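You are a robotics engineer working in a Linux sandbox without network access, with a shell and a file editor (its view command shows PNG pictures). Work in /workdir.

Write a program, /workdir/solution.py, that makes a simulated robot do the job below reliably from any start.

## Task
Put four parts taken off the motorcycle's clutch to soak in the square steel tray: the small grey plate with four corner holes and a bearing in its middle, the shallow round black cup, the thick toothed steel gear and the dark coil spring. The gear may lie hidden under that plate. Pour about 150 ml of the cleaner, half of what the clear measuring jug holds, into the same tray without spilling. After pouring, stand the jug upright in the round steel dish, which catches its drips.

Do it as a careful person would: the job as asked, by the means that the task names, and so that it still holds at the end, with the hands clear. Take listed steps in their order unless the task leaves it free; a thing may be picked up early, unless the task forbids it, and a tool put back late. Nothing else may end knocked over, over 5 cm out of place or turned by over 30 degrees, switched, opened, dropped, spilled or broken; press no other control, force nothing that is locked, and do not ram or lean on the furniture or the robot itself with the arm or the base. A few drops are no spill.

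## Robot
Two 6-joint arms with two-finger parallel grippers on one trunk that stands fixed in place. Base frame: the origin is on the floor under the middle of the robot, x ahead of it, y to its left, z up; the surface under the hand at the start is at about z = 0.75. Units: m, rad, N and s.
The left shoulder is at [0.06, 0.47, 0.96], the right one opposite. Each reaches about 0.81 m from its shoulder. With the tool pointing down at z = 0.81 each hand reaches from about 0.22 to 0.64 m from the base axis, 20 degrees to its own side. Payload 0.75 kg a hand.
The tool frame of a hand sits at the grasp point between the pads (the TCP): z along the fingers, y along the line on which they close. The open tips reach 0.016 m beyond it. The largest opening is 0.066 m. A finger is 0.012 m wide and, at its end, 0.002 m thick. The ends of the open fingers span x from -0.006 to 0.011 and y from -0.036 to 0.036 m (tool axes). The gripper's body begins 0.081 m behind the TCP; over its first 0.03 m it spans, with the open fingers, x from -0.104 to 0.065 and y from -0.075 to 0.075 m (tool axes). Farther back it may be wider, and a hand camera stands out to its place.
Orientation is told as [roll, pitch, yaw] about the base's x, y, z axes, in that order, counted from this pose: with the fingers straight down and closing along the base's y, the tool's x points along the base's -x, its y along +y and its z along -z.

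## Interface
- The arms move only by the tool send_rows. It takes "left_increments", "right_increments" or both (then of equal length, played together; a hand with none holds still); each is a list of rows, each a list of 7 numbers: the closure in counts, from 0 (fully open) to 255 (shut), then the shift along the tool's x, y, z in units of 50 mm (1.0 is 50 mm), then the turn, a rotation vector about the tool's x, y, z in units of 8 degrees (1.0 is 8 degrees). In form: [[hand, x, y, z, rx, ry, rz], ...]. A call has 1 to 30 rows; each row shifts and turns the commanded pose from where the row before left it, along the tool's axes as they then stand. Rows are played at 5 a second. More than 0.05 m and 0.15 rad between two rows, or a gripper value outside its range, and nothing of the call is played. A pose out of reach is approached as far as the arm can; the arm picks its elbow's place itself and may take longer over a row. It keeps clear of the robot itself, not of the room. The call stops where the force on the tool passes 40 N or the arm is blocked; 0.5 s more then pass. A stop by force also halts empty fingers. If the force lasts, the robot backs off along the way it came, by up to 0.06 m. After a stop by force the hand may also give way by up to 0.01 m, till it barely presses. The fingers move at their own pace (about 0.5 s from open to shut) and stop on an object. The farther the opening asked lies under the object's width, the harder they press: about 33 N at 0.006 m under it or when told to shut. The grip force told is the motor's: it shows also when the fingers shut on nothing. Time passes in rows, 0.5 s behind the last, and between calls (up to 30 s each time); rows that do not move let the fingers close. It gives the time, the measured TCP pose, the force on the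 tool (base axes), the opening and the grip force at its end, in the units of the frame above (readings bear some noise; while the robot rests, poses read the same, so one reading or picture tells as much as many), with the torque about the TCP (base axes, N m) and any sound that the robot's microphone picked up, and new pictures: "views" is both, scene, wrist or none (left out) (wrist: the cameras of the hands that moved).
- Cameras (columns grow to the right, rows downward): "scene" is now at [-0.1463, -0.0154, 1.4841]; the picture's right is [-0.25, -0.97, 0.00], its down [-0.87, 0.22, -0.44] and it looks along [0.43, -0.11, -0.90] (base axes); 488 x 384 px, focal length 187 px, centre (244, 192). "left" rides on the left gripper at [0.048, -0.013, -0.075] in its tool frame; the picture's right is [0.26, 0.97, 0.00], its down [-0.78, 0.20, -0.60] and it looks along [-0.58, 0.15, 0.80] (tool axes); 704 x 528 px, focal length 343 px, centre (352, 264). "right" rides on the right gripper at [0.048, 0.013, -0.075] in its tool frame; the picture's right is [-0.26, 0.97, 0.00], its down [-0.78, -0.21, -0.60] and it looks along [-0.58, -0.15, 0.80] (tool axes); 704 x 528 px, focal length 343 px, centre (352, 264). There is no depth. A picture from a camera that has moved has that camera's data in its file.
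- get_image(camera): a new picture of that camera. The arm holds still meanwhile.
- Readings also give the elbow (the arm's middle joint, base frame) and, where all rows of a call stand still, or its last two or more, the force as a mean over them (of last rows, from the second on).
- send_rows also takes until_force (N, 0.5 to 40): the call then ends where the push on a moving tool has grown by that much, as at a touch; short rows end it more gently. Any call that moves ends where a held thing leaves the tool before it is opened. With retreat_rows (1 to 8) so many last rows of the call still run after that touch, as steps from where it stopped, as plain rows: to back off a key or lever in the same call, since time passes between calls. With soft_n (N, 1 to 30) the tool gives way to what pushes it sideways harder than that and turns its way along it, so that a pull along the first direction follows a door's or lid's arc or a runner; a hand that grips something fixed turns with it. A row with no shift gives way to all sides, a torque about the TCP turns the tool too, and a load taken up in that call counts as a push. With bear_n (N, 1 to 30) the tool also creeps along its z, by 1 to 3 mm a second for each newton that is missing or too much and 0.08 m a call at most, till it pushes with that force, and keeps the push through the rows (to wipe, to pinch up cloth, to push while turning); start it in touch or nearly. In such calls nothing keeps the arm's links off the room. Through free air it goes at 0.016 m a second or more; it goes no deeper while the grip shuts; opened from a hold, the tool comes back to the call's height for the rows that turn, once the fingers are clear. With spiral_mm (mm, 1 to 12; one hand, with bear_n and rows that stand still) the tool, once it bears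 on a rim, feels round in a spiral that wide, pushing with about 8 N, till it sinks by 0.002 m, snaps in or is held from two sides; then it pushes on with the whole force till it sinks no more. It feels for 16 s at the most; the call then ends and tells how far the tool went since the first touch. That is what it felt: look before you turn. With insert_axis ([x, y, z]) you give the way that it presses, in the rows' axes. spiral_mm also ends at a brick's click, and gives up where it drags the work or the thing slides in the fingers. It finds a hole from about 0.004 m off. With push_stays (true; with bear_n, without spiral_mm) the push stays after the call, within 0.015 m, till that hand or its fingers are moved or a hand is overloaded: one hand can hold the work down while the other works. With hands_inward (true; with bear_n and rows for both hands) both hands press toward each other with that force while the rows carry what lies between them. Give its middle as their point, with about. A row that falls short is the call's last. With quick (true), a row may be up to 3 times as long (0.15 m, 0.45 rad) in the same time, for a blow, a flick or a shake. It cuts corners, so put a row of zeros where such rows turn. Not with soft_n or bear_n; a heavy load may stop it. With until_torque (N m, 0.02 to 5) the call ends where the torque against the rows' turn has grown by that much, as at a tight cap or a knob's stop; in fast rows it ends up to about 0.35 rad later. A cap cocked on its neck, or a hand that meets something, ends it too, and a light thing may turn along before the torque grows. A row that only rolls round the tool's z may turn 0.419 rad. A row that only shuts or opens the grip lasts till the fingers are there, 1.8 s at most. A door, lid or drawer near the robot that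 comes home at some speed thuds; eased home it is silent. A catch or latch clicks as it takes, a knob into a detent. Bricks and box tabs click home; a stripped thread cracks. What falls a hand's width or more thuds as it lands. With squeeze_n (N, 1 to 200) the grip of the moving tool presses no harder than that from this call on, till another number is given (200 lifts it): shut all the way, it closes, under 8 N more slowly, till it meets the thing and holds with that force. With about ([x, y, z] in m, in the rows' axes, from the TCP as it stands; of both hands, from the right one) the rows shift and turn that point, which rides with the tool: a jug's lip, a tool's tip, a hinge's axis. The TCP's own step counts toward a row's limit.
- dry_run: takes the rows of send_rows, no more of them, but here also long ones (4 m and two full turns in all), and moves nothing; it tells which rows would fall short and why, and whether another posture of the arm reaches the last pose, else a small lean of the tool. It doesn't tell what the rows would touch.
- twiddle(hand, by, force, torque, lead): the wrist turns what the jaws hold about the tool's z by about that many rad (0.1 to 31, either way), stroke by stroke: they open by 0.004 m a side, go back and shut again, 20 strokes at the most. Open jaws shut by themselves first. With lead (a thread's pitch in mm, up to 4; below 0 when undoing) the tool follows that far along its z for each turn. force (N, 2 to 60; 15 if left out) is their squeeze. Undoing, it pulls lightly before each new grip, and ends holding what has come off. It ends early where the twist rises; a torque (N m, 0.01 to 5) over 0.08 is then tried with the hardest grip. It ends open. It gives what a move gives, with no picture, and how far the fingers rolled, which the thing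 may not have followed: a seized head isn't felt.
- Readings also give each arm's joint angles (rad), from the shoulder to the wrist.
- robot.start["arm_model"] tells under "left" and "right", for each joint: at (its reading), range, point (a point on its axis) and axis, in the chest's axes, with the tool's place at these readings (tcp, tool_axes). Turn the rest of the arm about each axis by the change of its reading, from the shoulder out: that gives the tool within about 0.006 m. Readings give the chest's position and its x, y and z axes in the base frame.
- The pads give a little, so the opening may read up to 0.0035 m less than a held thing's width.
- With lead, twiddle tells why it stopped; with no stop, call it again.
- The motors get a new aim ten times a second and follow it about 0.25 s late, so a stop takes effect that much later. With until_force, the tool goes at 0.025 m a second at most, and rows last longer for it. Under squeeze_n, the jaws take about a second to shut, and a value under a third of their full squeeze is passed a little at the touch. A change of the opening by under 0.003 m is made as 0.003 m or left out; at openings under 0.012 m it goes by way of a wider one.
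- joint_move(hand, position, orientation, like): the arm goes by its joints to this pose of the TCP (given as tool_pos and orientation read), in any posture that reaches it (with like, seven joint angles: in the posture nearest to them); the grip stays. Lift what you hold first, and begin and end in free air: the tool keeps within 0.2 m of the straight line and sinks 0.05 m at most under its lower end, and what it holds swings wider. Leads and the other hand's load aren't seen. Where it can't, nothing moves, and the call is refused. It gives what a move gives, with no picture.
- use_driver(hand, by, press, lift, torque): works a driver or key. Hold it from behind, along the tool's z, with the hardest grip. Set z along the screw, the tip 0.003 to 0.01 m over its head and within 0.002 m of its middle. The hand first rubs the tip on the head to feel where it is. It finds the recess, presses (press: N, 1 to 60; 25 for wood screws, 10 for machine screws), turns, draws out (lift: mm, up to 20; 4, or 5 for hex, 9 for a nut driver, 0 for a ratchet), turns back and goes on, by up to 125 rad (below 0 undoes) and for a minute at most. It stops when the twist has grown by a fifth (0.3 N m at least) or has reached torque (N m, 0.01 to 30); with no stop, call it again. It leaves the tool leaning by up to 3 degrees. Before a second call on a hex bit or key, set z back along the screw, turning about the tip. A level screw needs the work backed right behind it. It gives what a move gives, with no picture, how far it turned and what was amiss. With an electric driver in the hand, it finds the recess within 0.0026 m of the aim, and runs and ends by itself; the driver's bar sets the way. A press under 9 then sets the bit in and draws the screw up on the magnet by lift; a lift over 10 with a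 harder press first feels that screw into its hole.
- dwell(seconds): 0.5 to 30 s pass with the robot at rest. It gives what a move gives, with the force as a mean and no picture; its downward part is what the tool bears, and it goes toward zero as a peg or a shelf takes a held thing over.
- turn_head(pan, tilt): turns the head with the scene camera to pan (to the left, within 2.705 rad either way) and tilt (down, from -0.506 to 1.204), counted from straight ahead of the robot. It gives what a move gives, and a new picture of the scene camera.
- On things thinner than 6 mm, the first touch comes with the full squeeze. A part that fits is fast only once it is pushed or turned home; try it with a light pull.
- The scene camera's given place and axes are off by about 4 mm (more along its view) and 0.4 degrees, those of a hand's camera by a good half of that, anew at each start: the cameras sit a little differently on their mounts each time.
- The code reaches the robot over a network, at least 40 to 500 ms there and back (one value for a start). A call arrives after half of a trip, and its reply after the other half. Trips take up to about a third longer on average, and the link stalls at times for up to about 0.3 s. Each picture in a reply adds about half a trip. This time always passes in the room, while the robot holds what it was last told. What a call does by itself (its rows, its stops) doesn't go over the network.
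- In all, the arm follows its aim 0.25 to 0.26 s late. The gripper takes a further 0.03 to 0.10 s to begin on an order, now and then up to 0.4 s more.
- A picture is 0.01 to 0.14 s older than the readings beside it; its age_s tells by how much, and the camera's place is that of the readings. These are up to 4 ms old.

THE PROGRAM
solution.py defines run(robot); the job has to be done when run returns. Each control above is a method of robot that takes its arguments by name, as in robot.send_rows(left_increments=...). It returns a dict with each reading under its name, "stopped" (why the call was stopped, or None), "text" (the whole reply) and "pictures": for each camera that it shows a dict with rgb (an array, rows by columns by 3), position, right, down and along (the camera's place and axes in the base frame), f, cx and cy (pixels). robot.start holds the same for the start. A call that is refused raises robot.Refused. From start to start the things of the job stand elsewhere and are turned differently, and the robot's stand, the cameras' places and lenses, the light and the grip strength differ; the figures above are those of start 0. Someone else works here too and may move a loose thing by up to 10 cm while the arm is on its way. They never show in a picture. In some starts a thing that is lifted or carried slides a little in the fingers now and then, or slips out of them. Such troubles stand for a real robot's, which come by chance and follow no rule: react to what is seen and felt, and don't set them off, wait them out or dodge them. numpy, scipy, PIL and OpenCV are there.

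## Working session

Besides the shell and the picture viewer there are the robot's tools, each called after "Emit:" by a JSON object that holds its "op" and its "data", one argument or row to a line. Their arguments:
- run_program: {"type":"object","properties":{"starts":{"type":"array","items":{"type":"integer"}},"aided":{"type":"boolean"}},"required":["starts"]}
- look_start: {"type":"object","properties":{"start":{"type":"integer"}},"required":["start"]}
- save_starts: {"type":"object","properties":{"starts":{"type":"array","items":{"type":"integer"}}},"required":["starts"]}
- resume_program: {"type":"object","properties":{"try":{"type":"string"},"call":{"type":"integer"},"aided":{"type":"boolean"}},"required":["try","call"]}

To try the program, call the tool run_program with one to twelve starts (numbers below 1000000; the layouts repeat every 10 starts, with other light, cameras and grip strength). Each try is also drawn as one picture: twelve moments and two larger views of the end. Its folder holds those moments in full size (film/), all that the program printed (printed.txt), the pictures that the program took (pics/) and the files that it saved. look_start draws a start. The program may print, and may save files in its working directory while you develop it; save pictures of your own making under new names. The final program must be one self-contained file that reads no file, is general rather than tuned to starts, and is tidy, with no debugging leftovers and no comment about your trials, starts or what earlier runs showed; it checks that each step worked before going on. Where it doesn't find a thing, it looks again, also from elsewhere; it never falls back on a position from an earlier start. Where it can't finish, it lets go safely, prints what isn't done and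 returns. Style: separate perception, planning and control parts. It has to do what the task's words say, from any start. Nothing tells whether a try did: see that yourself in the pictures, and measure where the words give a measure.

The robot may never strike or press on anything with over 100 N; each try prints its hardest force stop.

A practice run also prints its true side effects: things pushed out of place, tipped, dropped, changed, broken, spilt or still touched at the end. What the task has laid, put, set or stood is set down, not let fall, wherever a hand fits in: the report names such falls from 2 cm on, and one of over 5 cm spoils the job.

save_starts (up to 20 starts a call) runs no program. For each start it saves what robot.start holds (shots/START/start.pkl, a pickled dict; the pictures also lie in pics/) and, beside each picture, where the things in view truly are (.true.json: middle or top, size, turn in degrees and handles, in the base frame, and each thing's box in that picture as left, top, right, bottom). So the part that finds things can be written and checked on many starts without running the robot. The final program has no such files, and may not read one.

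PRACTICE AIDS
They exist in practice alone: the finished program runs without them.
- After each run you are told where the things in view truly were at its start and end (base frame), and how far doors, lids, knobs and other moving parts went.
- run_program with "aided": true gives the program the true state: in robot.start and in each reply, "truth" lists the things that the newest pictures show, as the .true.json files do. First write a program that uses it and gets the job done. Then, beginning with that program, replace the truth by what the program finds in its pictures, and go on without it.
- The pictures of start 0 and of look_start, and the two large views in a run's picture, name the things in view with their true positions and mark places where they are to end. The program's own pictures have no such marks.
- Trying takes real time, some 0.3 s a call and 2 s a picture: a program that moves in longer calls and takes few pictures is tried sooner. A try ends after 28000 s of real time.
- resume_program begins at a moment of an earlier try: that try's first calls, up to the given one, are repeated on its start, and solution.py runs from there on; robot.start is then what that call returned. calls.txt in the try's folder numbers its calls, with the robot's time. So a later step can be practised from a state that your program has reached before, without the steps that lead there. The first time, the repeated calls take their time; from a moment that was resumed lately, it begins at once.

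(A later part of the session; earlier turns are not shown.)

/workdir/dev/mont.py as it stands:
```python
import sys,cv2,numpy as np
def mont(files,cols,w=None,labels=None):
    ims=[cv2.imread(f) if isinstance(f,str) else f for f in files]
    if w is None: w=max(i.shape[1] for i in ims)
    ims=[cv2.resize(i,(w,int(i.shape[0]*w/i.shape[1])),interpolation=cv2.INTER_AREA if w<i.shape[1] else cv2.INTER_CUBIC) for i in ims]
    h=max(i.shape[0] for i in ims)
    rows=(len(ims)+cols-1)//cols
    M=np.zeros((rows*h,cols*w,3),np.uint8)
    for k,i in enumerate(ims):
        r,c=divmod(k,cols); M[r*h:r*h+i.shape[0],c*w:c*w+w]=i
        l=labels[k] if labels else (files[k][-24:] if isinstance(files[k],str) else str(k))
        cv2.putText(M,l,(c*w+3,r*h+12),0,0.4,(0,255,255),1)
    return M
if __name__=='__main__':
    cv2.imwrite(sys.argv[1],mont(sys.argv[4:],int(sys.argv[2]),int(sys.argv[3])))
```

```bash
cd /workdir; P=runs/041_start2116/pics; Q=runs/040_start106/pics; python3 dev/mont.py /tmp/e.png 4 450 $P/097_left.png $P/099_left.png $P/106_left.png $P/118_left.png $P/120_left.png $P/129_left.png $P/137_left.png $P/150_right.png $Q/099_left.png $Q/102_left.png $Q/111_left.png $Q/123_left.png $Q/125_left.png $Q/134_left.png $Q/142_left.png $Q/153_right.png; sed -n 76,125p runs/041_start2116/calls.txt | tr '\n' ';'
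```

```text
76 198.9 s send_rows;77 199.0 s get_image;78 201.6 s send_rows;79 201.7 s get_image;80 209.8 s send_rows;81 211.3 s send_rows;82 212.4 s send_rows;83 213.4 s send_rows;84 214.9 s send_rows;85 215.0 s get_image;86 219.6 s send_rows;87 221.6 s send_rows;88 222.7 s send_rows;89 224.1 s send_rows;90 226.9 s send_rows;91 230.7 s send_rows;92 234.4 s send_rows;93 236.0 s send_rows;94 239.2 s send_rows;95 239.4 s get_image;96 241.3 s send_rows;97 241.6 s get_image;98 244.5 s send_rows;99 244.6 s get_image;100 248.5 s send_rows;101 248.6 s get_image;102 251.4 s send_rows;103 251.5 s get_image;104 254.2 s send_rows;105 254.4 s get_image;106 262.1 s send_rows;107 263.2 s send_rows;108 264.4 s send_rows;109 265.5 s send_rows;110 266.8 s send_rows;111 267.9 s send_rows;112 268.0 s get_image;113 271.0 s send_rows;114 273.0 s send_rows;115 274.5 s send_rows;116 277.1 s send_rows;117 278.1 s send_rows;118 279.7 s send_rows;119 281.1 s send_rows;120 287.3 s send_rows;121 288.5 s send_rows;122 292.9 s send_rows;123 293.1 s get_image;124 298.2 s send_rows;125 299.7 s send_rows;
```

View /tmp/e.png

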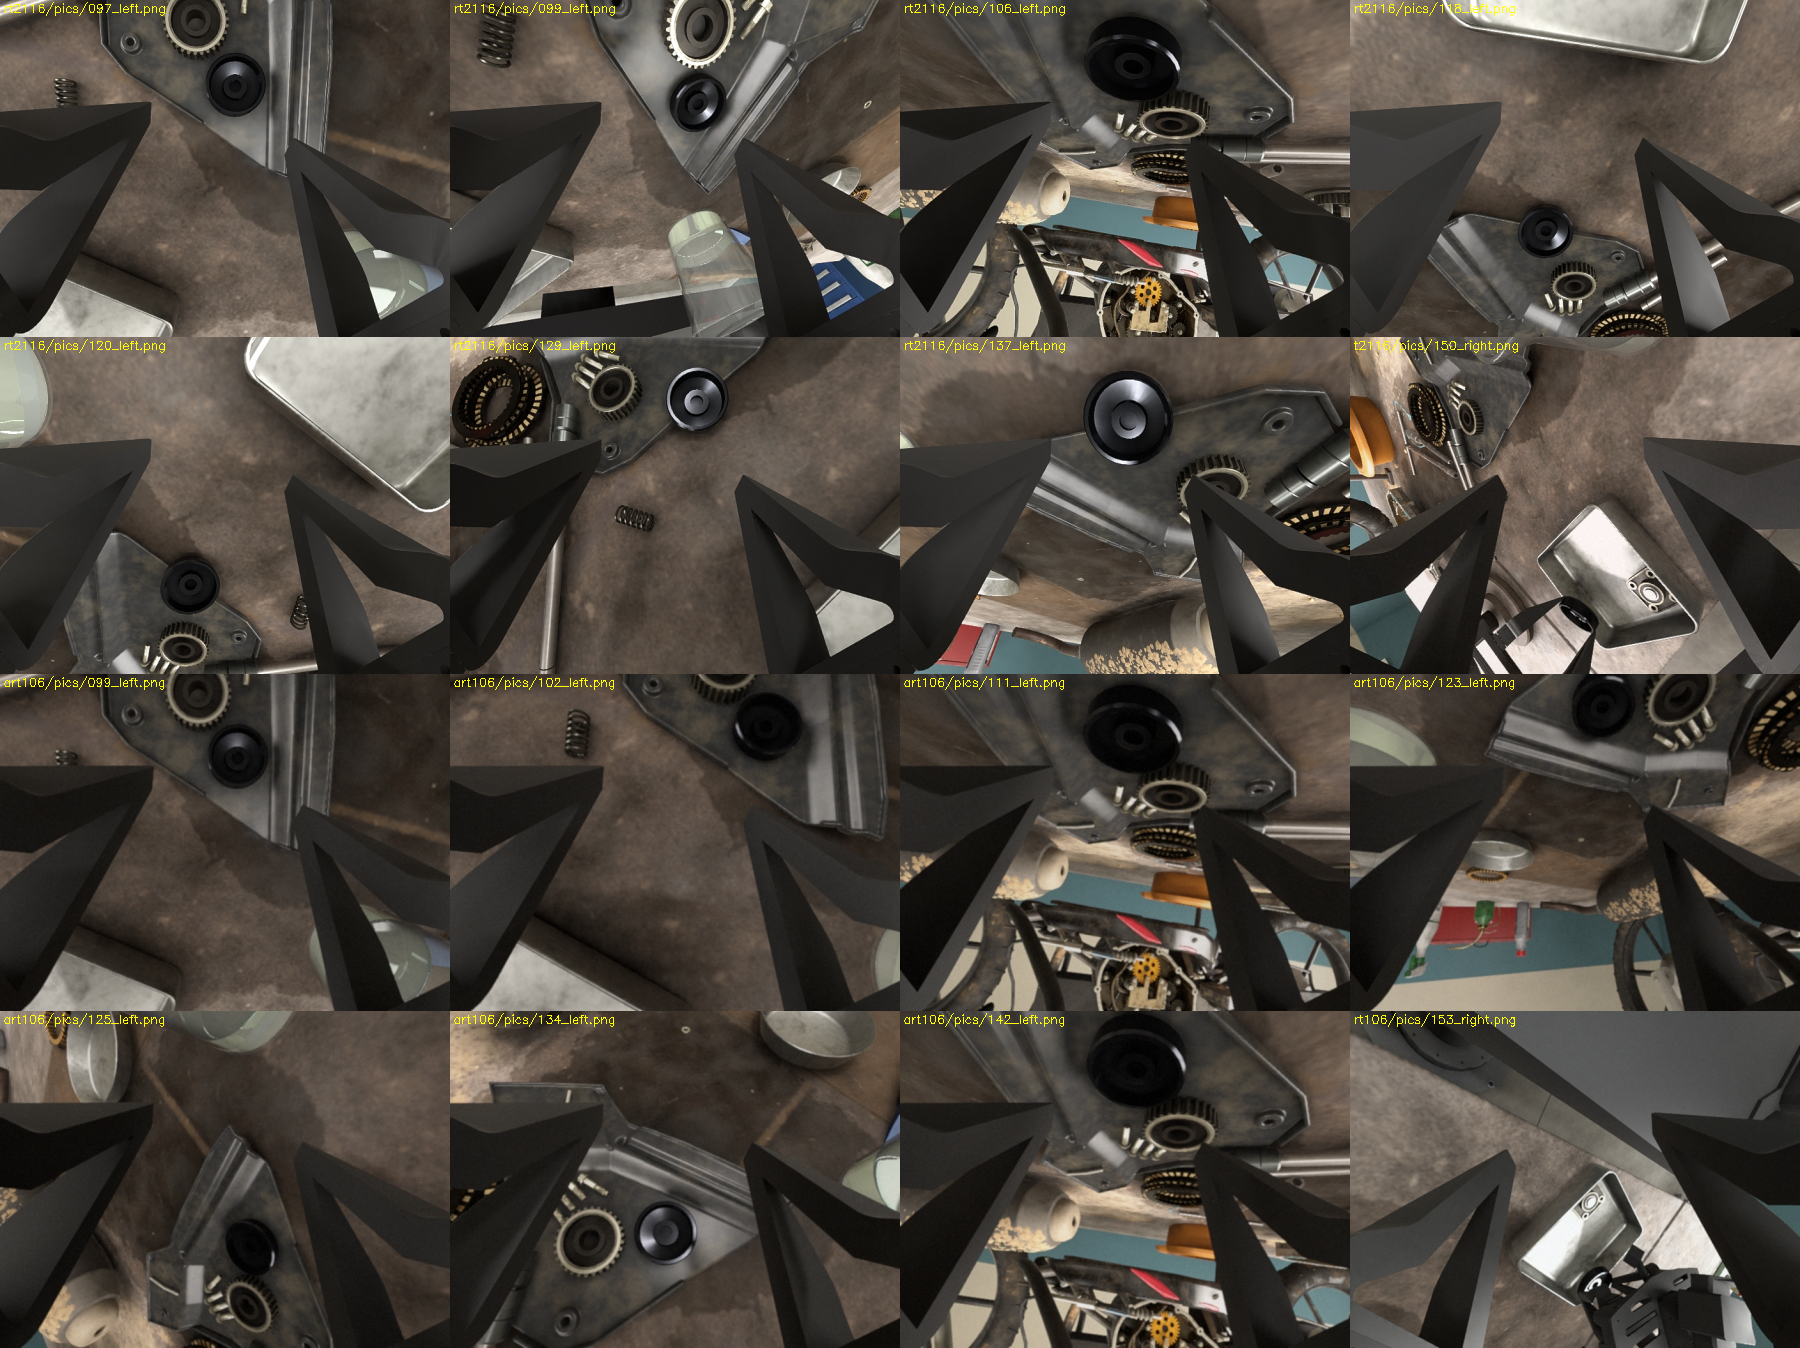

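Emit:
{"op": "run_program", "data": {
  "starts": [31416,52726,77005,90212,123457,400003,650001,876548]
}}

```text
start 31416: the program ran to its end; ended at 793 s after 362 calls; force stops 0; side effects: none; picture: runs/042_start31416/film.png
truly, at the start (base frame, m): clutch lifter plate middle [0.632, 0.066, 0.774], turned -112.0 degrees; steel soaking tray middle [0.328, 0.212, 0.77], turned 63.0 degrees; oil spinner cup middle [0.585, 0.044, 0.76], turned -90.0 degrees; primary drive gear middle [0.639, 0.079, 0.76], turned -90.0 degrees; used clutch spring middle [0.572, 0.2, 0.759], turned -90.0 degrees; measuring jug middle [0.389, -0.1, 0.822], turned -90.0 degrees; steel bolt dish middle [0.524, -0.3, 0.766], turned 17.0 degrees; wire brush middle [0.265, -0.27, 0.77], turned 88.0 degrees; blue plastic scraper middle [0.374, -0.244, 0.761], turned 85.0 degrees; black side panel middle [0.653, 0.051, 0.762], turned -90.0 degrees; socket extension bar middle [0.644, 0.253, 0.763], turned -90.0 degrees; clutch flange bolt middle [0.667, 0.034, 0.757], turned 75.0 degrees; small nut middle [0.604, 0.393, 0.752], turned -80.0 degrees; clutch flange bolt middle [0.683, 0.045, 0.757], turned 64.0 degrees; clutch flange bolt middle [0.686, 0.057, 0.757], turned 61.0 degrees; clutch flange bolt middle [0.686, 0.071, 0.758], turned 56.0 degrees
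truly, at the end (base frame, m): clutch lifter plate middle [0.372, 0.225, 0.76], turned -31.0 degrees; steel soaking tray middle [0.329, 0.212, 0.77], turned 63.0 degrees; oil spinner cup middle [0.284, 0.186, 0.761], turned 133.0 degrees; primary drive gear middle [0.355, 0.151, 0.761], turned -123.0 degrees; measuring jug middle [0.518, -0.309, 0.826], turned -122.0 degrees; steel bolt dish middle [0.524, -0.3, 0.766], turned 17.0 degrees; blue plastic scraper middle [0.374, -0.244, 0.761], turned 85.0 degrees; wire brush middle [0.265, -0.27, 0.77], turned 88.0 degrees; oily grey rag middle [0.29, -0.55, 0.758], its own corners [[0.351, -0.473, 0.751], [0.386, -0.562, 0.751], [0.261, -0.656, 0.751], [0.201, -0.539, 0.749]], 72% lying open; low round stool middle [0.565, 0.553, 0.833], turned -90.0 degrees; new friction plate middle [0.515, -0.498, 0.76], turned -57.0 degrees; new friction plate middle [0.515, -0.497, 0.757], turned -68.0 degrees; new friction plate middle [0.515, -0.496, 0.754], turned -79.0 degrees; new friction plate middle [0.515, -0.495, 0.751], turned -90.0 degrees
soak plate: the plate has left the hand
Done, with about 143 ml poured.

start 52726: the program ran to its end; ended at 772 s after 334 calls; force stops 0; side effects: none; picture: runs/042_start52726/film.png
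truly, at the start (base frame, m): clutch lifter plate middle [0.632, 0.066, 0.774], turned -112.0 degrees; steel soaking tray middle [0.328, 0.212, 0.77], turned 63.0 degrees; oil spinner cup middle [0.585, 0.044, 0.76], turned -90.0 degrees; primary drive gear middle [0.639, 0.079, 0.76], turned -90.0 degrees; used clutch spring middle [0.572, 0.2, 0.759], turned -90.0 degrees; measuring jug middle [0.389, -0.1, 0.822], turned -90.0 degrees; steel bolt dish middle [0.524, -0.3, 0.766], turned 17.0 degrees; wire brush middle [0.265, -0.27, 0.77], turned 88.0 degrees; blue plastic scraper middle [0.374, -0.244, 0.761], turned 85.0 degrees; black side panel middle [0.653, 0.051, 0.762], turned -90.0 degrees; socket extension bar middle [0.644, 0.253, 0.763], turned -90.0 degrees; clutch flange bolt middle [0.667, 0.034, 0.757], turned 75.0 degrees; small washer middle [0.683, -0.225, 0.751], turned -90.0 degrees; clutch flange bolt middle [0.683, 0.045, 0.757], turned 64.0 degrees; steel socket middle [0.681, 0.122, 0.764], turned -163.0 degrees; clutch flange bolt middle [0.686, 0.057, 0.757], turned 61.0 degrees
truly, at the end (base frame, m): clutch lifter plate middle [0.275, 0.196, 0.76], turned 118.0 degrees; steel soaking tray middle [0.328, 0.212, 0.77], turned 63.0 degrees; oil spinner cup middle [0.374, 0.227, 0.761], turned -61.0 degrees; measuring jug middle [0.52, -0.313, 0.826], turned -121.0 degrees; steel bolt dish middle [0.524, -0.3, 0.766], turned 17.0 degrees; blue plastic scraper middle [0.374, -0.244, 0.761], turned 85.0 degrees; wire brush middle [0.265, -0.27, 0.77], turned 88.0 degrees; oily grey rag middle [0.29, -0.55, 0.758], its own corners [[0.351, -0.473, 0.751], [0.386, -0.562, 0.751], [0.261, -0.656, 0.751], [0.201, -0.539, 0.749]], 72%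 lying open; low round stool middle [0.565, 0.553, 0.833], turned -90.0 degrees; new friction plate middle [0.515, -0.498, 0.76], turned -57.0 degrees; new friction plate middle [0.515, -0.497, 0.757], turned -68.0 degrees; new friction plate middle [0.515, -0.496, 0.754], turned -79.0 degrees; new friction plate middle [0.515, -0.495, 0.751], turned -90.0 degrees
Done, with about 148 ml poured.

start 77005: the program ran to its end; ended at 1157 s after 489 calls; force stops 0; side effects: none; picture: runs/042_start77005/film.png
truly, at the start (base frame, m): clutch lifter plate middle [0.582, 0.066, 0.774], turned -112.0 degrees; steel soaking tray middle [0.321, 0.247, 0.77], turned 104.0 degrees; oil spinner cup middle [0.535, 0.044, 0.76], turned -90.0 degrees; primary drive gear middle [0.589, 0.079, 0.76], turned -90.0 degrees; measuring jug middle [0.281, 0.029, 0.822], turned 144.0 degrees; steel bolt dish middle [0.486, -0.257, 0.766], turned 138.0 degrees; wire brush middle [0.215, -0.27, 0.77], turned 88.0 degrees; blue plastic scraper middle [0.324, -0.244, 0.761], turned 85.0 degrees; small nut middle [0.554, 0.393, 0.752], turned -80.0 degrees; low round stool middle [0.515, 0.553, 0.833], turned -90.0 degrees; socket extension bar middle [0.594, 0.253, 0.763], turned -90.0 degrees; black side panel middle [0.603, 0.051, 0.762], turned -90.0 degrees; clutch flange bolt middle [0.617, 0.034, 0.757], turned 75.0 degrees; short steel bar middle [0.656, 0.206, 0.755], turned -90.0 degrees; steel socket middle [0.631, 0.122, 0.764], turned -163.0 degrees; clutch flange bolt middle [0.633, 0.045, 0.757], turned 64.0 degrees
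truly, at the end (base frame, m): clutch lifter plate middle [0.348, 0.282, 0.76], turned -35.0 degrees; steel soaking tray middle [0.321, 0.247, 0.77], turned 104.0 degrees; oil spinner cup middle [0.291, 0.217, 0.761], turned 141.0 degrees; primary drive gear middle [0.284, 0.28, 0.761], turned -175.0 degrees; measuring jug middle [0.48, -0.239, 0.826], turned 118.0 degrees; steel bolt dish middle [0.486, -0.257, 0.766], turned 138.0 degrees; blue plastic scraper middle [0.324, -0.244, 0.761], turned 85.0 degrees; low round stool middle [0.515, 0.553, 0.833], turned -90.0 degrees; wire brush middle [0.215, -0.27, 0.77], turned 88.0 degrees; new friction plate middle [0.465, -0.498, 0.76], turned -57.0 degrees; new friction plate middle [0.465, -0.497, 0.757], turned -68.0 degrees; new friction plate middle [0.465, -0.496, 0.754], turned -79.0 degrees; new friction plate middle [0.465, -0.495, 0.751], turned -90.0 degrees; oily grey rag middle [0.24, -0.55, 0.758], its own corners [[0.301, -0.473, 0.751], [0.336, -0.562, 0.751], [0.211, -0.656, 0.751], [0.151, -0.539, 0.749]], 72% lying open; socket extension bar middle [0.594, 0.253, 0.763], turned -90.0 degrees
soak plate: the fingers missed the plate
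Done, with about 141 ml poured.

start 90212: the program ran to its end; ended at 1058 s after 429 calls; force stops 0; side effects: none; picture: runs/042_start90212/film.png
truly, at the start (base frame, m): clutch lifter plate middle [0.582, 0.066, 0.774], turned -112.0 degrees; steel soaking tray middle [0.312, 0.25, 0.77], turned -4.0 degrees; oil spinner cup middle [0.535, 0.044, 0.76], turned -90.0 degrees; primary drive gear middle [0.589, 0.079, 0.76], turned -90.0 degrees; used clutch spring middle [0.522, 0.2, 0.759], turned -90.0 degrees; measuring jug middle [0.288, -0.021, 0.822], turned 101.0 degrees; steel bolt dish middle [0.513, -0.224, 0.766], turned 91.0 degrees; low round stool middle [0.516, 0.553, 0.833], turned -90.0 degrees; small nut middle [0.554, 0.393, 0.752], turned -80.0 degrees; blue plastic scraper middle [0.324, -0.244, 0.761], turned 85.0 degrees; wire brush middle [0.215, -0.27, 0.77], turned 88.0 degrees; socket extension bar middle [0.594, 0.252, 0.763], turned -90.0 degrees; black side panel middle [0.603, 0.051, 0.762], turned -90.0 degrees; short steel bar middle [0.656, 0.206, 0.755], turned -90.0 degrees; clutch flange bolt middle [0.617, 0.034, 0.757], turned 75.0 degrees; clutch flange bolt middle [0.633, 0.045, 0.757], turned 64.0 degrees
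truly, at the end (base frame, m): clutch lifter plate middle [0.28, 0.215, 0.76], turned 153.0 degrees; steel soaking tray middle [0.312, 0.25, 0.77], turned -4.0 degrees; oil spinner cup middle [0.353, 0.27, 0.761], turned -69.0 degrees; primary drive gear middle [0.271, 0.28, 0.761], turned -55.0 degrees; measuring jug middle [0.517, -0.236, 0.826], turned -80.0 degrees; steel bolt dish middle [0.513, -0.224, 0.766], turned 91.0 degrees; blue plastic scraper middle [0.324, -0.244, 0.761], turned 85.0 degrees; wire brush middle [0.215, -0.27, 0.77], turned 88.0 degrees; low round stool middle [0.516, 0.553, 0.833], turned -90.0 degrees; new friction plate middle [0.465, -0.498, 0.76], turned -57.0 degrees; new friction plate middle [0.465, -0.497, 0.757], turned -68.0 degrees; new friction plate middle [0.465, -0.496, 0.754], turned -79.0 degrees; new friction plate middle [0.465, -0.495, 0.751], turned -90.0 degrees; oily grey rag middle [0.24, -0.55, 0.758], its own corners [[0.301, -0.473, 0.751], [0.335, -0.562, 0.751], [0.211, -0.656, 0.751], [0.151, -0.539, 0.749]], 72% lying open
Done, with about 143 ml poured.

start 123457: the program ran to its end; ended at 872 s after 422 calls; force stops 0; side effects: none; picture: runs/042_start123457/film.png
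truly, at the start (base frame, m): clutch lifter plate middle [0.632, 0.066, 0.774], turned -112.0 degrees; steel soaking tray middle [0.381, 0.102, 0.77], turned 4.0 degrees; oil spinner cup middle [0.585, 0.044, 0.76], turned -90.0 degrees; primary drive gear middle [0.639, 0.079, 0.76], turned -90.0 degrees; used clutch spring middle [0.572, 0.2, 0.759], turned -90.0 degrees; measuring jug middle [0.389, -0.1, 0.822], turned -90.0 degrees; steel bolt dish middle [0.564, -0.308, 0.766], turned -176.0 degrees; wire brush middle [0.265, -0.27, 0.77], turned 88.0 degrees; blue plastic scraper middle [0.374, -0.244, 0.761], turned 85.0 degrees
truly, at the end (base frame, m): clutch lifter plate middle [0.415, 0.146, 0.76], turned -38.0 degrees; steel soaking tray middle [0.381, 0.102, 0.77], turned 4.0 degrees; oil spinner cup middle [0.354, 0.058, 0.761], turned 158.0 degrees; primary drive gear middle [0.428, 0.07, 0.761], turned -91.0 degrees; measuring jug middle [0.557, -0.315, 0.826], turned -132.0 degrees; steel bolt dish middle [0.564, -0.308, 0.766], turned -176.0 degrees; blue plastic scraper middle [0.374, -0.244, 0.761], turned 85.0 degrees; wire brush middle [0.265, -0.27, 0.77], turned 88.0 degrees; low round stool middle [0.566, 0.553, 0.833], turned -90.0 degrees; oily grey rag middle [0.29, -0.55, 0.758], its own corners [[0.351, -0.473, 0.751], [0.385, -0.562, 0.751], [0.261, -0.656, 0.751], [0.201, -0.539, 0.749]], 72% lying open; new friction plate middle [0.515, -0.498, 0.76], turned -57.0 degrees; new friction plate middle [0.515, -0.497, 0.757], turned -68.0 degrees; new friction plate middle [0.515, -0.496, 0.754], turned -79.0 degrees; new friction plate middle [0.515, -0.495, 0.751], turned -90.0 degrees
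Done, with about 142 ml poured.

start 400003: the program ran to its end; ended at 778 s after 330 calls; force stops 0; side effects: none; picture: runs/042_start400003/film.png
truly, at the start (base frame, m): clutch lifter plate middle [0.632, 0.066, 0.774], turned -112.0 degrees; steel soaking tray middle [0.34, 0.181, 0.77], turned -103.0 degrees; oil spinner cup middle [0.585, 0.044, 0.76], turned -90.0 degrees; primary drive gear middle [0.639, 0.079, 0.76], turned -90.0 degrees; used clutch spring middle [0.572, 0.2, 0.759], turned -90.0 degrees; measuring jug middle [0.389, -0.1, 0.822], turned -90.0 degrees; steel bolt dish middle [0.54, -0.17, 0.766], turned -90.0 degrees; wire brush middle [0.265, -0.27, 0.77], turned 88.0 degrees; blue plastic scraper middle [0.374, -0.244, 0.761], turned 85.0 degrees; black side panel middle [0.653, 0.051, 0.762], turned -90.0 degrees; clutch flange bolt middle [0.667, 0.034, 0.757], turned 75.0 degrees; clutch flange bolt middle [0.683, 0.045, 0.757], turned 64.0 degrees; clutch flange bolt middle [0.686, 0.057, 0.757], turned 61.0 degrees; small washer middle [0.683, -0.225, 0.751], turned -90.0 degrees; clutch flange bolt middle [0.686, 0.071, 0.758], turned 56.0 degrees; socket extension bar middle [0.644, 0.253, 0.763], turned -90.0 degrees
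truly, at the end (base frame, m): clutch lifter plate middle [0.382, 0.211, 0.76], turned -55.0 degrees; steel soaking tray middle [0.34, 0.181, 0.77], turned -103.0 degrees; oil spinner cup middle [0.357, 0.135, 0.761], turned -162.0 degrees; primary drive gear middle [0.294, 0.166, 0.761], turned 133.0 degrees; measuring jug middle [0.544, -0.184, 0.826], turned -82.0 degrees; steel bolt dish middle [0.54, -0.17, 0.766], turned -90.0 degrees; blue plastic scraper middle [0.374, -0.244, 0.761], turned 85.0 degrees; wire brush middle [0.265, -0.27, 0.77], turned 88.0 degrees; oily grey rag middle [0.29, -0.55, 0.758], its own corners [[0.351, -0.473, 0.751], [0.386, -0.562, 0.751], [0.261, -0.656, 0.751], [0.201, -0.539, 0.749]], 72% lying open; low round stool middle [0.565, 0.553, 0.833], turned -90.0 degrees; new friction plate middle [0.515, -0.498, 0.76], turned -57.0 degrees; new friction plate middle [0.515, -0.497, 0.757], turned -68.0 degrees; new friction plate middle [0.515, -0.496, 0.754], turned -79.0 degrees; new friction plate middle [0.515, -0.495, 0.751], turned -90.0 degrees
Done, with about 156 ml poured.

start 650001: the program ran to its end; ended at 863 s after 361 calls; force stops 0; side effects: none; picture: runs/042_start650001/film.png
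truly, at the start (base frame, m): clutch lifter plate middle [0.632, 0.116, 0.774], turned -112.0 degrees; steel soaking tray middle [0.365, 0.188, 0.77], turned 167.0 degrees; oil spinner cup middle [0.585, 0.094, 0.76], turned -90.0 degrees; primary drive gear middle [0.639, 0.129, 0.76], turned -90.0 degrees; used clutch spring middle [0.572, 0.25, 0.759], turned -90.0 degrees; measuring jug middle [0.389, -0.05, 0.822], turned -90.0 degrees; steel bolt dish middle [0.548, -0.2, 0.766], turned -83.0 degrees; wire brush middle [0.265, -0.22, 0.77], turned 88.0 degrees; blue plastic scraper middle [0.374, -0.194, 0.761], turned 85.0 degrees; socket extension bar middle [0.644, 0.303, 0.763], turned -90.0 degrees; small nut middle [0.604, 0.443, 0.752], turned -80.0 degrees; black side panel middle [0.653, 0.101, 0.762], turned -90.0 degrees; steel socket middle [0.681, 0.172, 0.764], turned -163.0 degrees; small washer middle [0.683, -0.175, 0.751], turned -90.0 degrees; clutch flange bolt middle [0.667, 0.084, 0.757], turned 75.0 degrees; low round stool middle [0.565, 0.603, 0.833], turned -90.0 degrees
truly, at the end (base frame, m): clutch lifter plate middle [0.408, 0.214, 0.76], turned -57.0 degrees; steel soaking tray middle [0.365, 0.188, 0.77], turned 167.0 degrees; oil spinner cup middle [0.337, 0.153, 0.761], turned 159.0 degrees; primary drive gear middle [0.399, 0.152, 0.761], turned -92.0 degrees; used clutch spring middle [0.328, 0.228, 0.763], turned 87.0 degrees; measuring jug middle [0.546, -0.213, 0.826], turned -102.0 degrees; steel bolt dish middle [0.548, -0.2, 0.766], turned -83.0 degrees; blue plastic scraper middle [0.374, -0.194, 0.761], turned 85.0 degrees; oily grey rag middle [0.29, -0.5, 0.758], its own corners [[0.351, -0.423, 0.751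], [0.386, -0.512, 0.751], [0.261, -0.606, 0.751], [0.201, -0.489, 0.749]], 72% lying open; wire brush middle [0.265, -0.22, 0.77], turned 88.0 degrees; new friction plate middle [0.515, -0.448, 0.76], turned -57.0 degrees; new friction plate middle [0.515, -0.447, 0.757], turned -68.0 degrees; new friction plate middle [0.515, -0.446, 0.754], turned -79.0 degrees; new friction plate middle [0.515, -0.445, 0.751], turned -90.0 degrees; low round stool middle [0.565, 0.603, 0.833], turned -90.0 degrees
Done, with about 151 ml poured.

start 876548: the program ran to its end; ended at 890 s after 355 calls; force stops 0; side effects: none; picture: runs/042_start876548/film.png
truly, at the start (base frame, m): clutch lifter plate middle [0.582, 0.066, 0.774], turned -112.0 degrees; steel soaking tray middle [0.324, 0.11, 0.77], turned -84.0 degrees; oil spinner cup middle [0.535, 0.044, 0.76], turned -90.0 degrees; primary drive gear middle [0.589, 0.079, 0.76], turned -90.0 degrees; used clutch spring middle [0.522, 0.2, 0.759], turned -90.0 degrees; measuring jug middle [0.339, -0.1, 0.822], turned -90.0 degrees; steel bolt dish middle [0.521, -0.173, 0.766], turned 180.0 degrees; blue plastic scraper middle [0.324, -0.244, 0.761], turned 85.0 degrees; wire brush middle [0.215, -0.27, 0.77], turned 88.0 degrees; socket extension bar middle [0.594, 0.253, 0.763], turned -90.0 degrees; black side panel middle [0.603, 0.051, 0.762], turned -90.0 degrees; small nut middle [0.554, 0.393, 0.752], turned -80.0 degrees; small washer middle [0.633, -0.225, 0.751], turned -90.0 degrees; steel socket middle [0.631, 0.122, 0.764], turned -163.0 degrees; short steel bar middle [0.656, 0.206, 0.755], turned -90.0 degrees; low round stool middle [0.515, 0.553, 0.833], turned -90.0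 degrees
truly, at the end (base frame, m): clutch lifter plate middle [0.359, 0.144, 0.76], turned -49.0 degrees; steel soaking tray middle [0.324, 0.11, 0.77], turned -84.0 degrees; oil spinner cup middle [0.288, 0.085, 0.761], turned 128.0 degrees; measuring jug middle [0.521, -0.184, 0.826], turned -92.0 degrees; steel bolt dish middle [0.521, -0.173, 0.766], turned 180.0 degrees; blue plastic scraper middle [0.324, -0.244, 0.761], turned 85.0 degrees; wire brush middle [0.215, -0.27, 0.77], turned 88.0 degrees; low round stool middle [0.515, 0.553, 0.833], turned -90.0 degrees; new friction plate middle [0.465, -0.498, 0.76], turned -57.0 degrees; new friction plate middle [0.465, -0.497, 0.757], turned -68.0 degrees; new friction plate middle [0.465, -0.496, 0.754], turned -79.0 degrees; new friction plate middle [0.465, -0.495, 0.751], turned -90.0 degrees; oily grey rag middle [0.24, -0.55, 0.758], its own corners [[0.301, -0.473, 0.751], [0.336, -0.562, 0.751], [0.211, -0.656, 0.751], [0.151, -0.539, 0.749]], 72% lying open
Done, with about 148 ml poured.
```

```bash
cd /workdir; timeout 570 python3 dev/check.py /tmp/d.png runs/042_start*
```

```text
123457 before 309 after 169 poured 140 | Done, with about 142 ml poured.
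31416 before 312 after 169 poured 143 | soak plate: the plate has left the hand / Done, with about 143 ml poured.
400003 before 299 after 145 poured 153 | Done, with about 156 ml poured.
52726 before 296 after 160 poured 136 | Done, with about 148 ml poured.
650001 before 314 after 149 poured 164 | Done, with about 151 ml poured.
77005 before 301 after 158 poured 143 | soak plate: the fingers missed the plate / Done, with about 141 ml poured.
876548 before 302 after 157 poured 145 | Done, with about 148 ml poured.
90212 before 296 after 159 poured 137 | Done, with about 143 ml poured.
```

View /tmp/d.png

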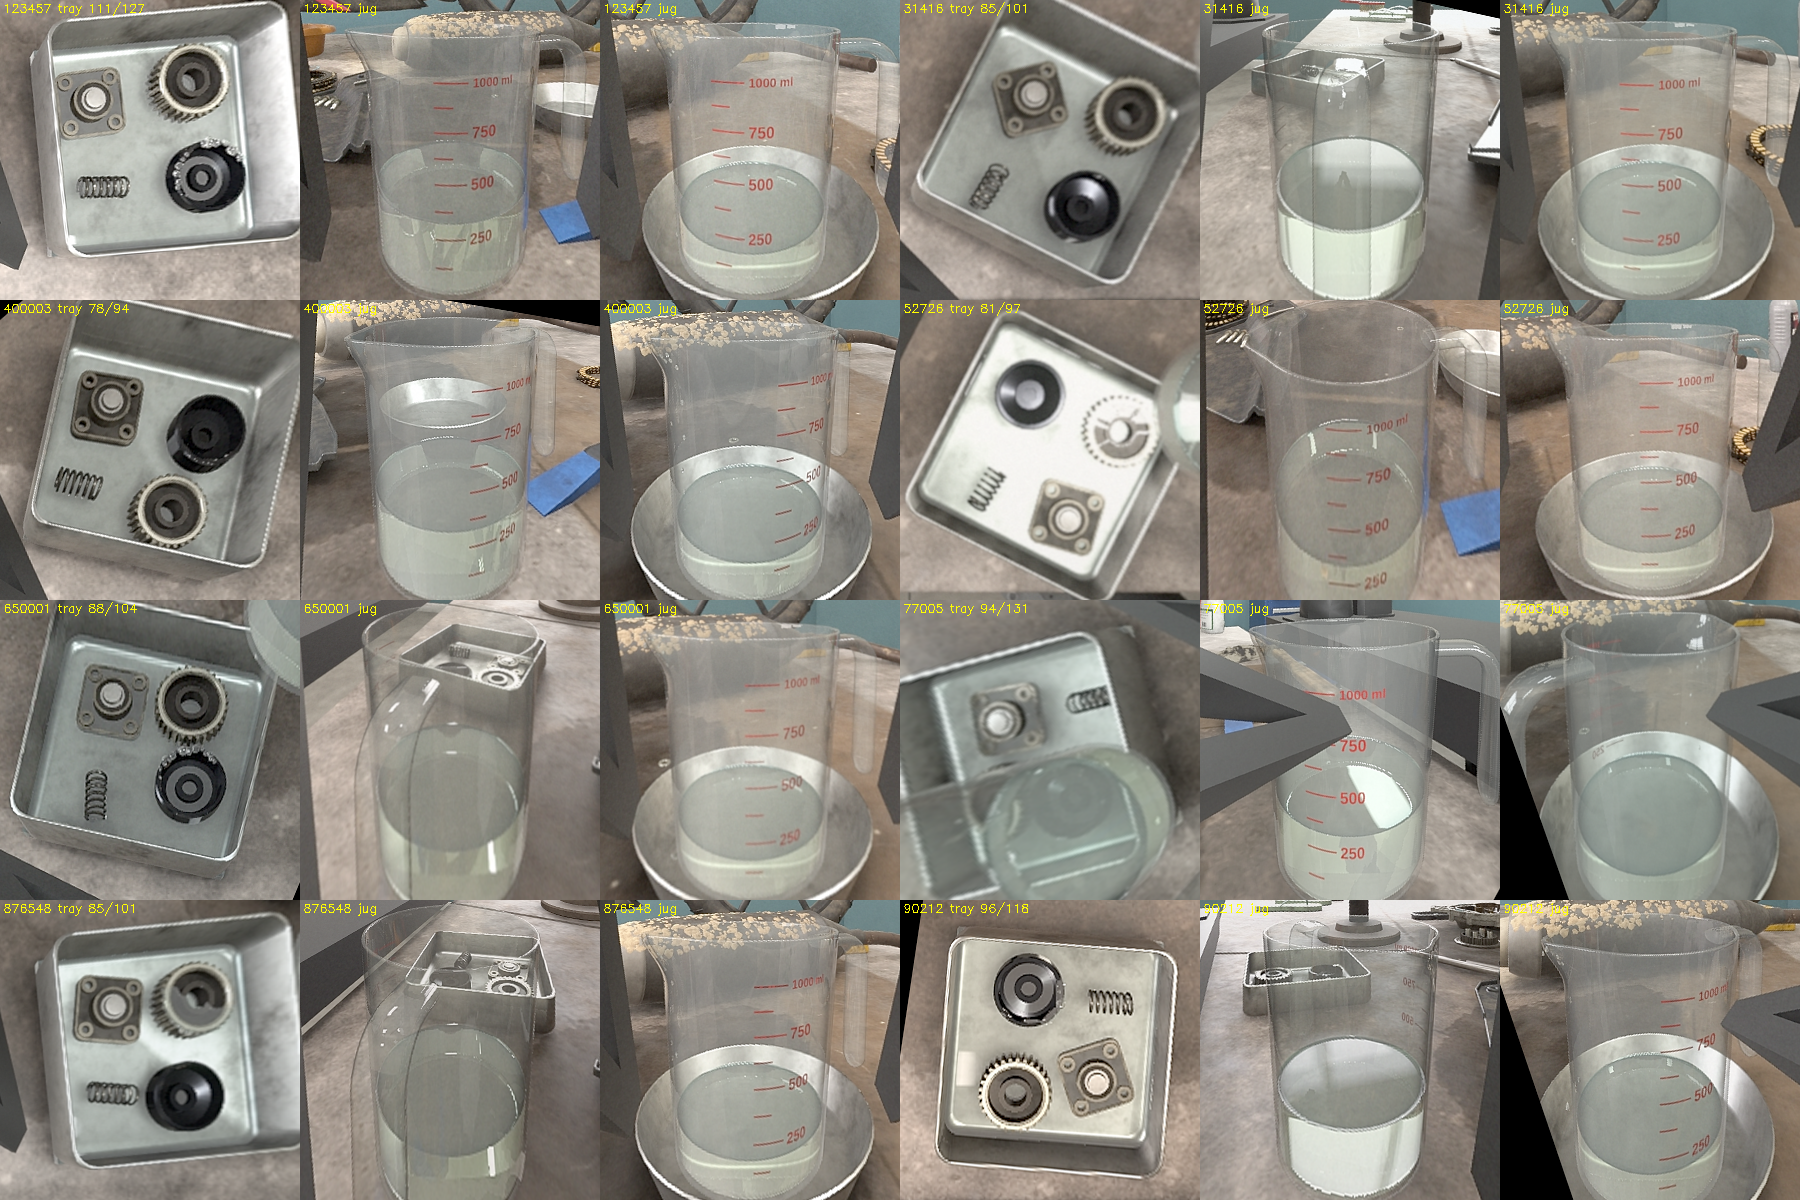

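```bash
cd /workdir; cmp solution.py runs/042_start876548/solution.py && cmp solution.py runs/039_start100/solution.py && echo "same file as tried"; python3 -m py_compile solution.py && echo compiles; grep -nE "open\(|pickle|imread|imwrite|np\.load|truth|TODO|debug" solution.py; grep -nE "^(import|from) " solution.py; for f in runs/039_* runs/04[0-2]_*; do echo "$(basename $f): $(tr '\n' '/' < $f/printed.txt)"; done
```

```text
same file as tried
compiles
6:import copy
7:import itertools
8:from dataclasses import dataclass, replace
10:import cv2
11:import numpy as np
12:from scipy.spatial import cKDTree
13:from scipy.spatial.transform import Rotation
039_start100: Done, with about 143 ml poured./
039_start101: Done, with about 148 ml poured./
039_start102: Done, with about 152 ml poured./
039_start103: Done, with about 145 ml poured./
039_start104: Done, with about 142 ml poured./
039_start105: Done, with about 151 ml poured./
040_start106: soak cup: the cup has left the hand/Done, with about 143 ml poured./
040_start107: Done, with about 146 ml poured./
040_start108: Done, with about 146 ml poured./
040_start109: soak plate: the fingers missed the plate/Done, with about 150 ml poured./
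040_start112: Done, with about 146 ml poured./
040_start115: Done, with about 142 ml poured./
041_start2110: Done, with about 141 ml poured./
041_start2111: Done, with about 140 ml poured./
041_start2113: Done, with about 154 ml poured./
041_start2114: Done, with about 141 ml poured./
041_start2116: soak cup: the cup has left the hand/Done, with about 146 ml poured./
041_start2117: Done, with about 145 ml poured./
041_start2118: Done, with about 145 ml poured./
041_start2119: Done, with about 148 ml poured./
042_start123457: Done, with about 142 ml poured./
042_start31416: soak plate: the plate has left the hand/Done, with about 143 ml poured./
042_start400003: Done, with about 156 ml poured./
042_start52726: Done, with about 148 ml poured./
042_start650001: Done, with about 151 ml poured./
042_start77005: soak plate: the fingers missed the plate/Done, with about 141 ml poured./
042_start876548: Done, with about 148 ml poured./
042_start90212: Done, with about 143 ml poured./
```

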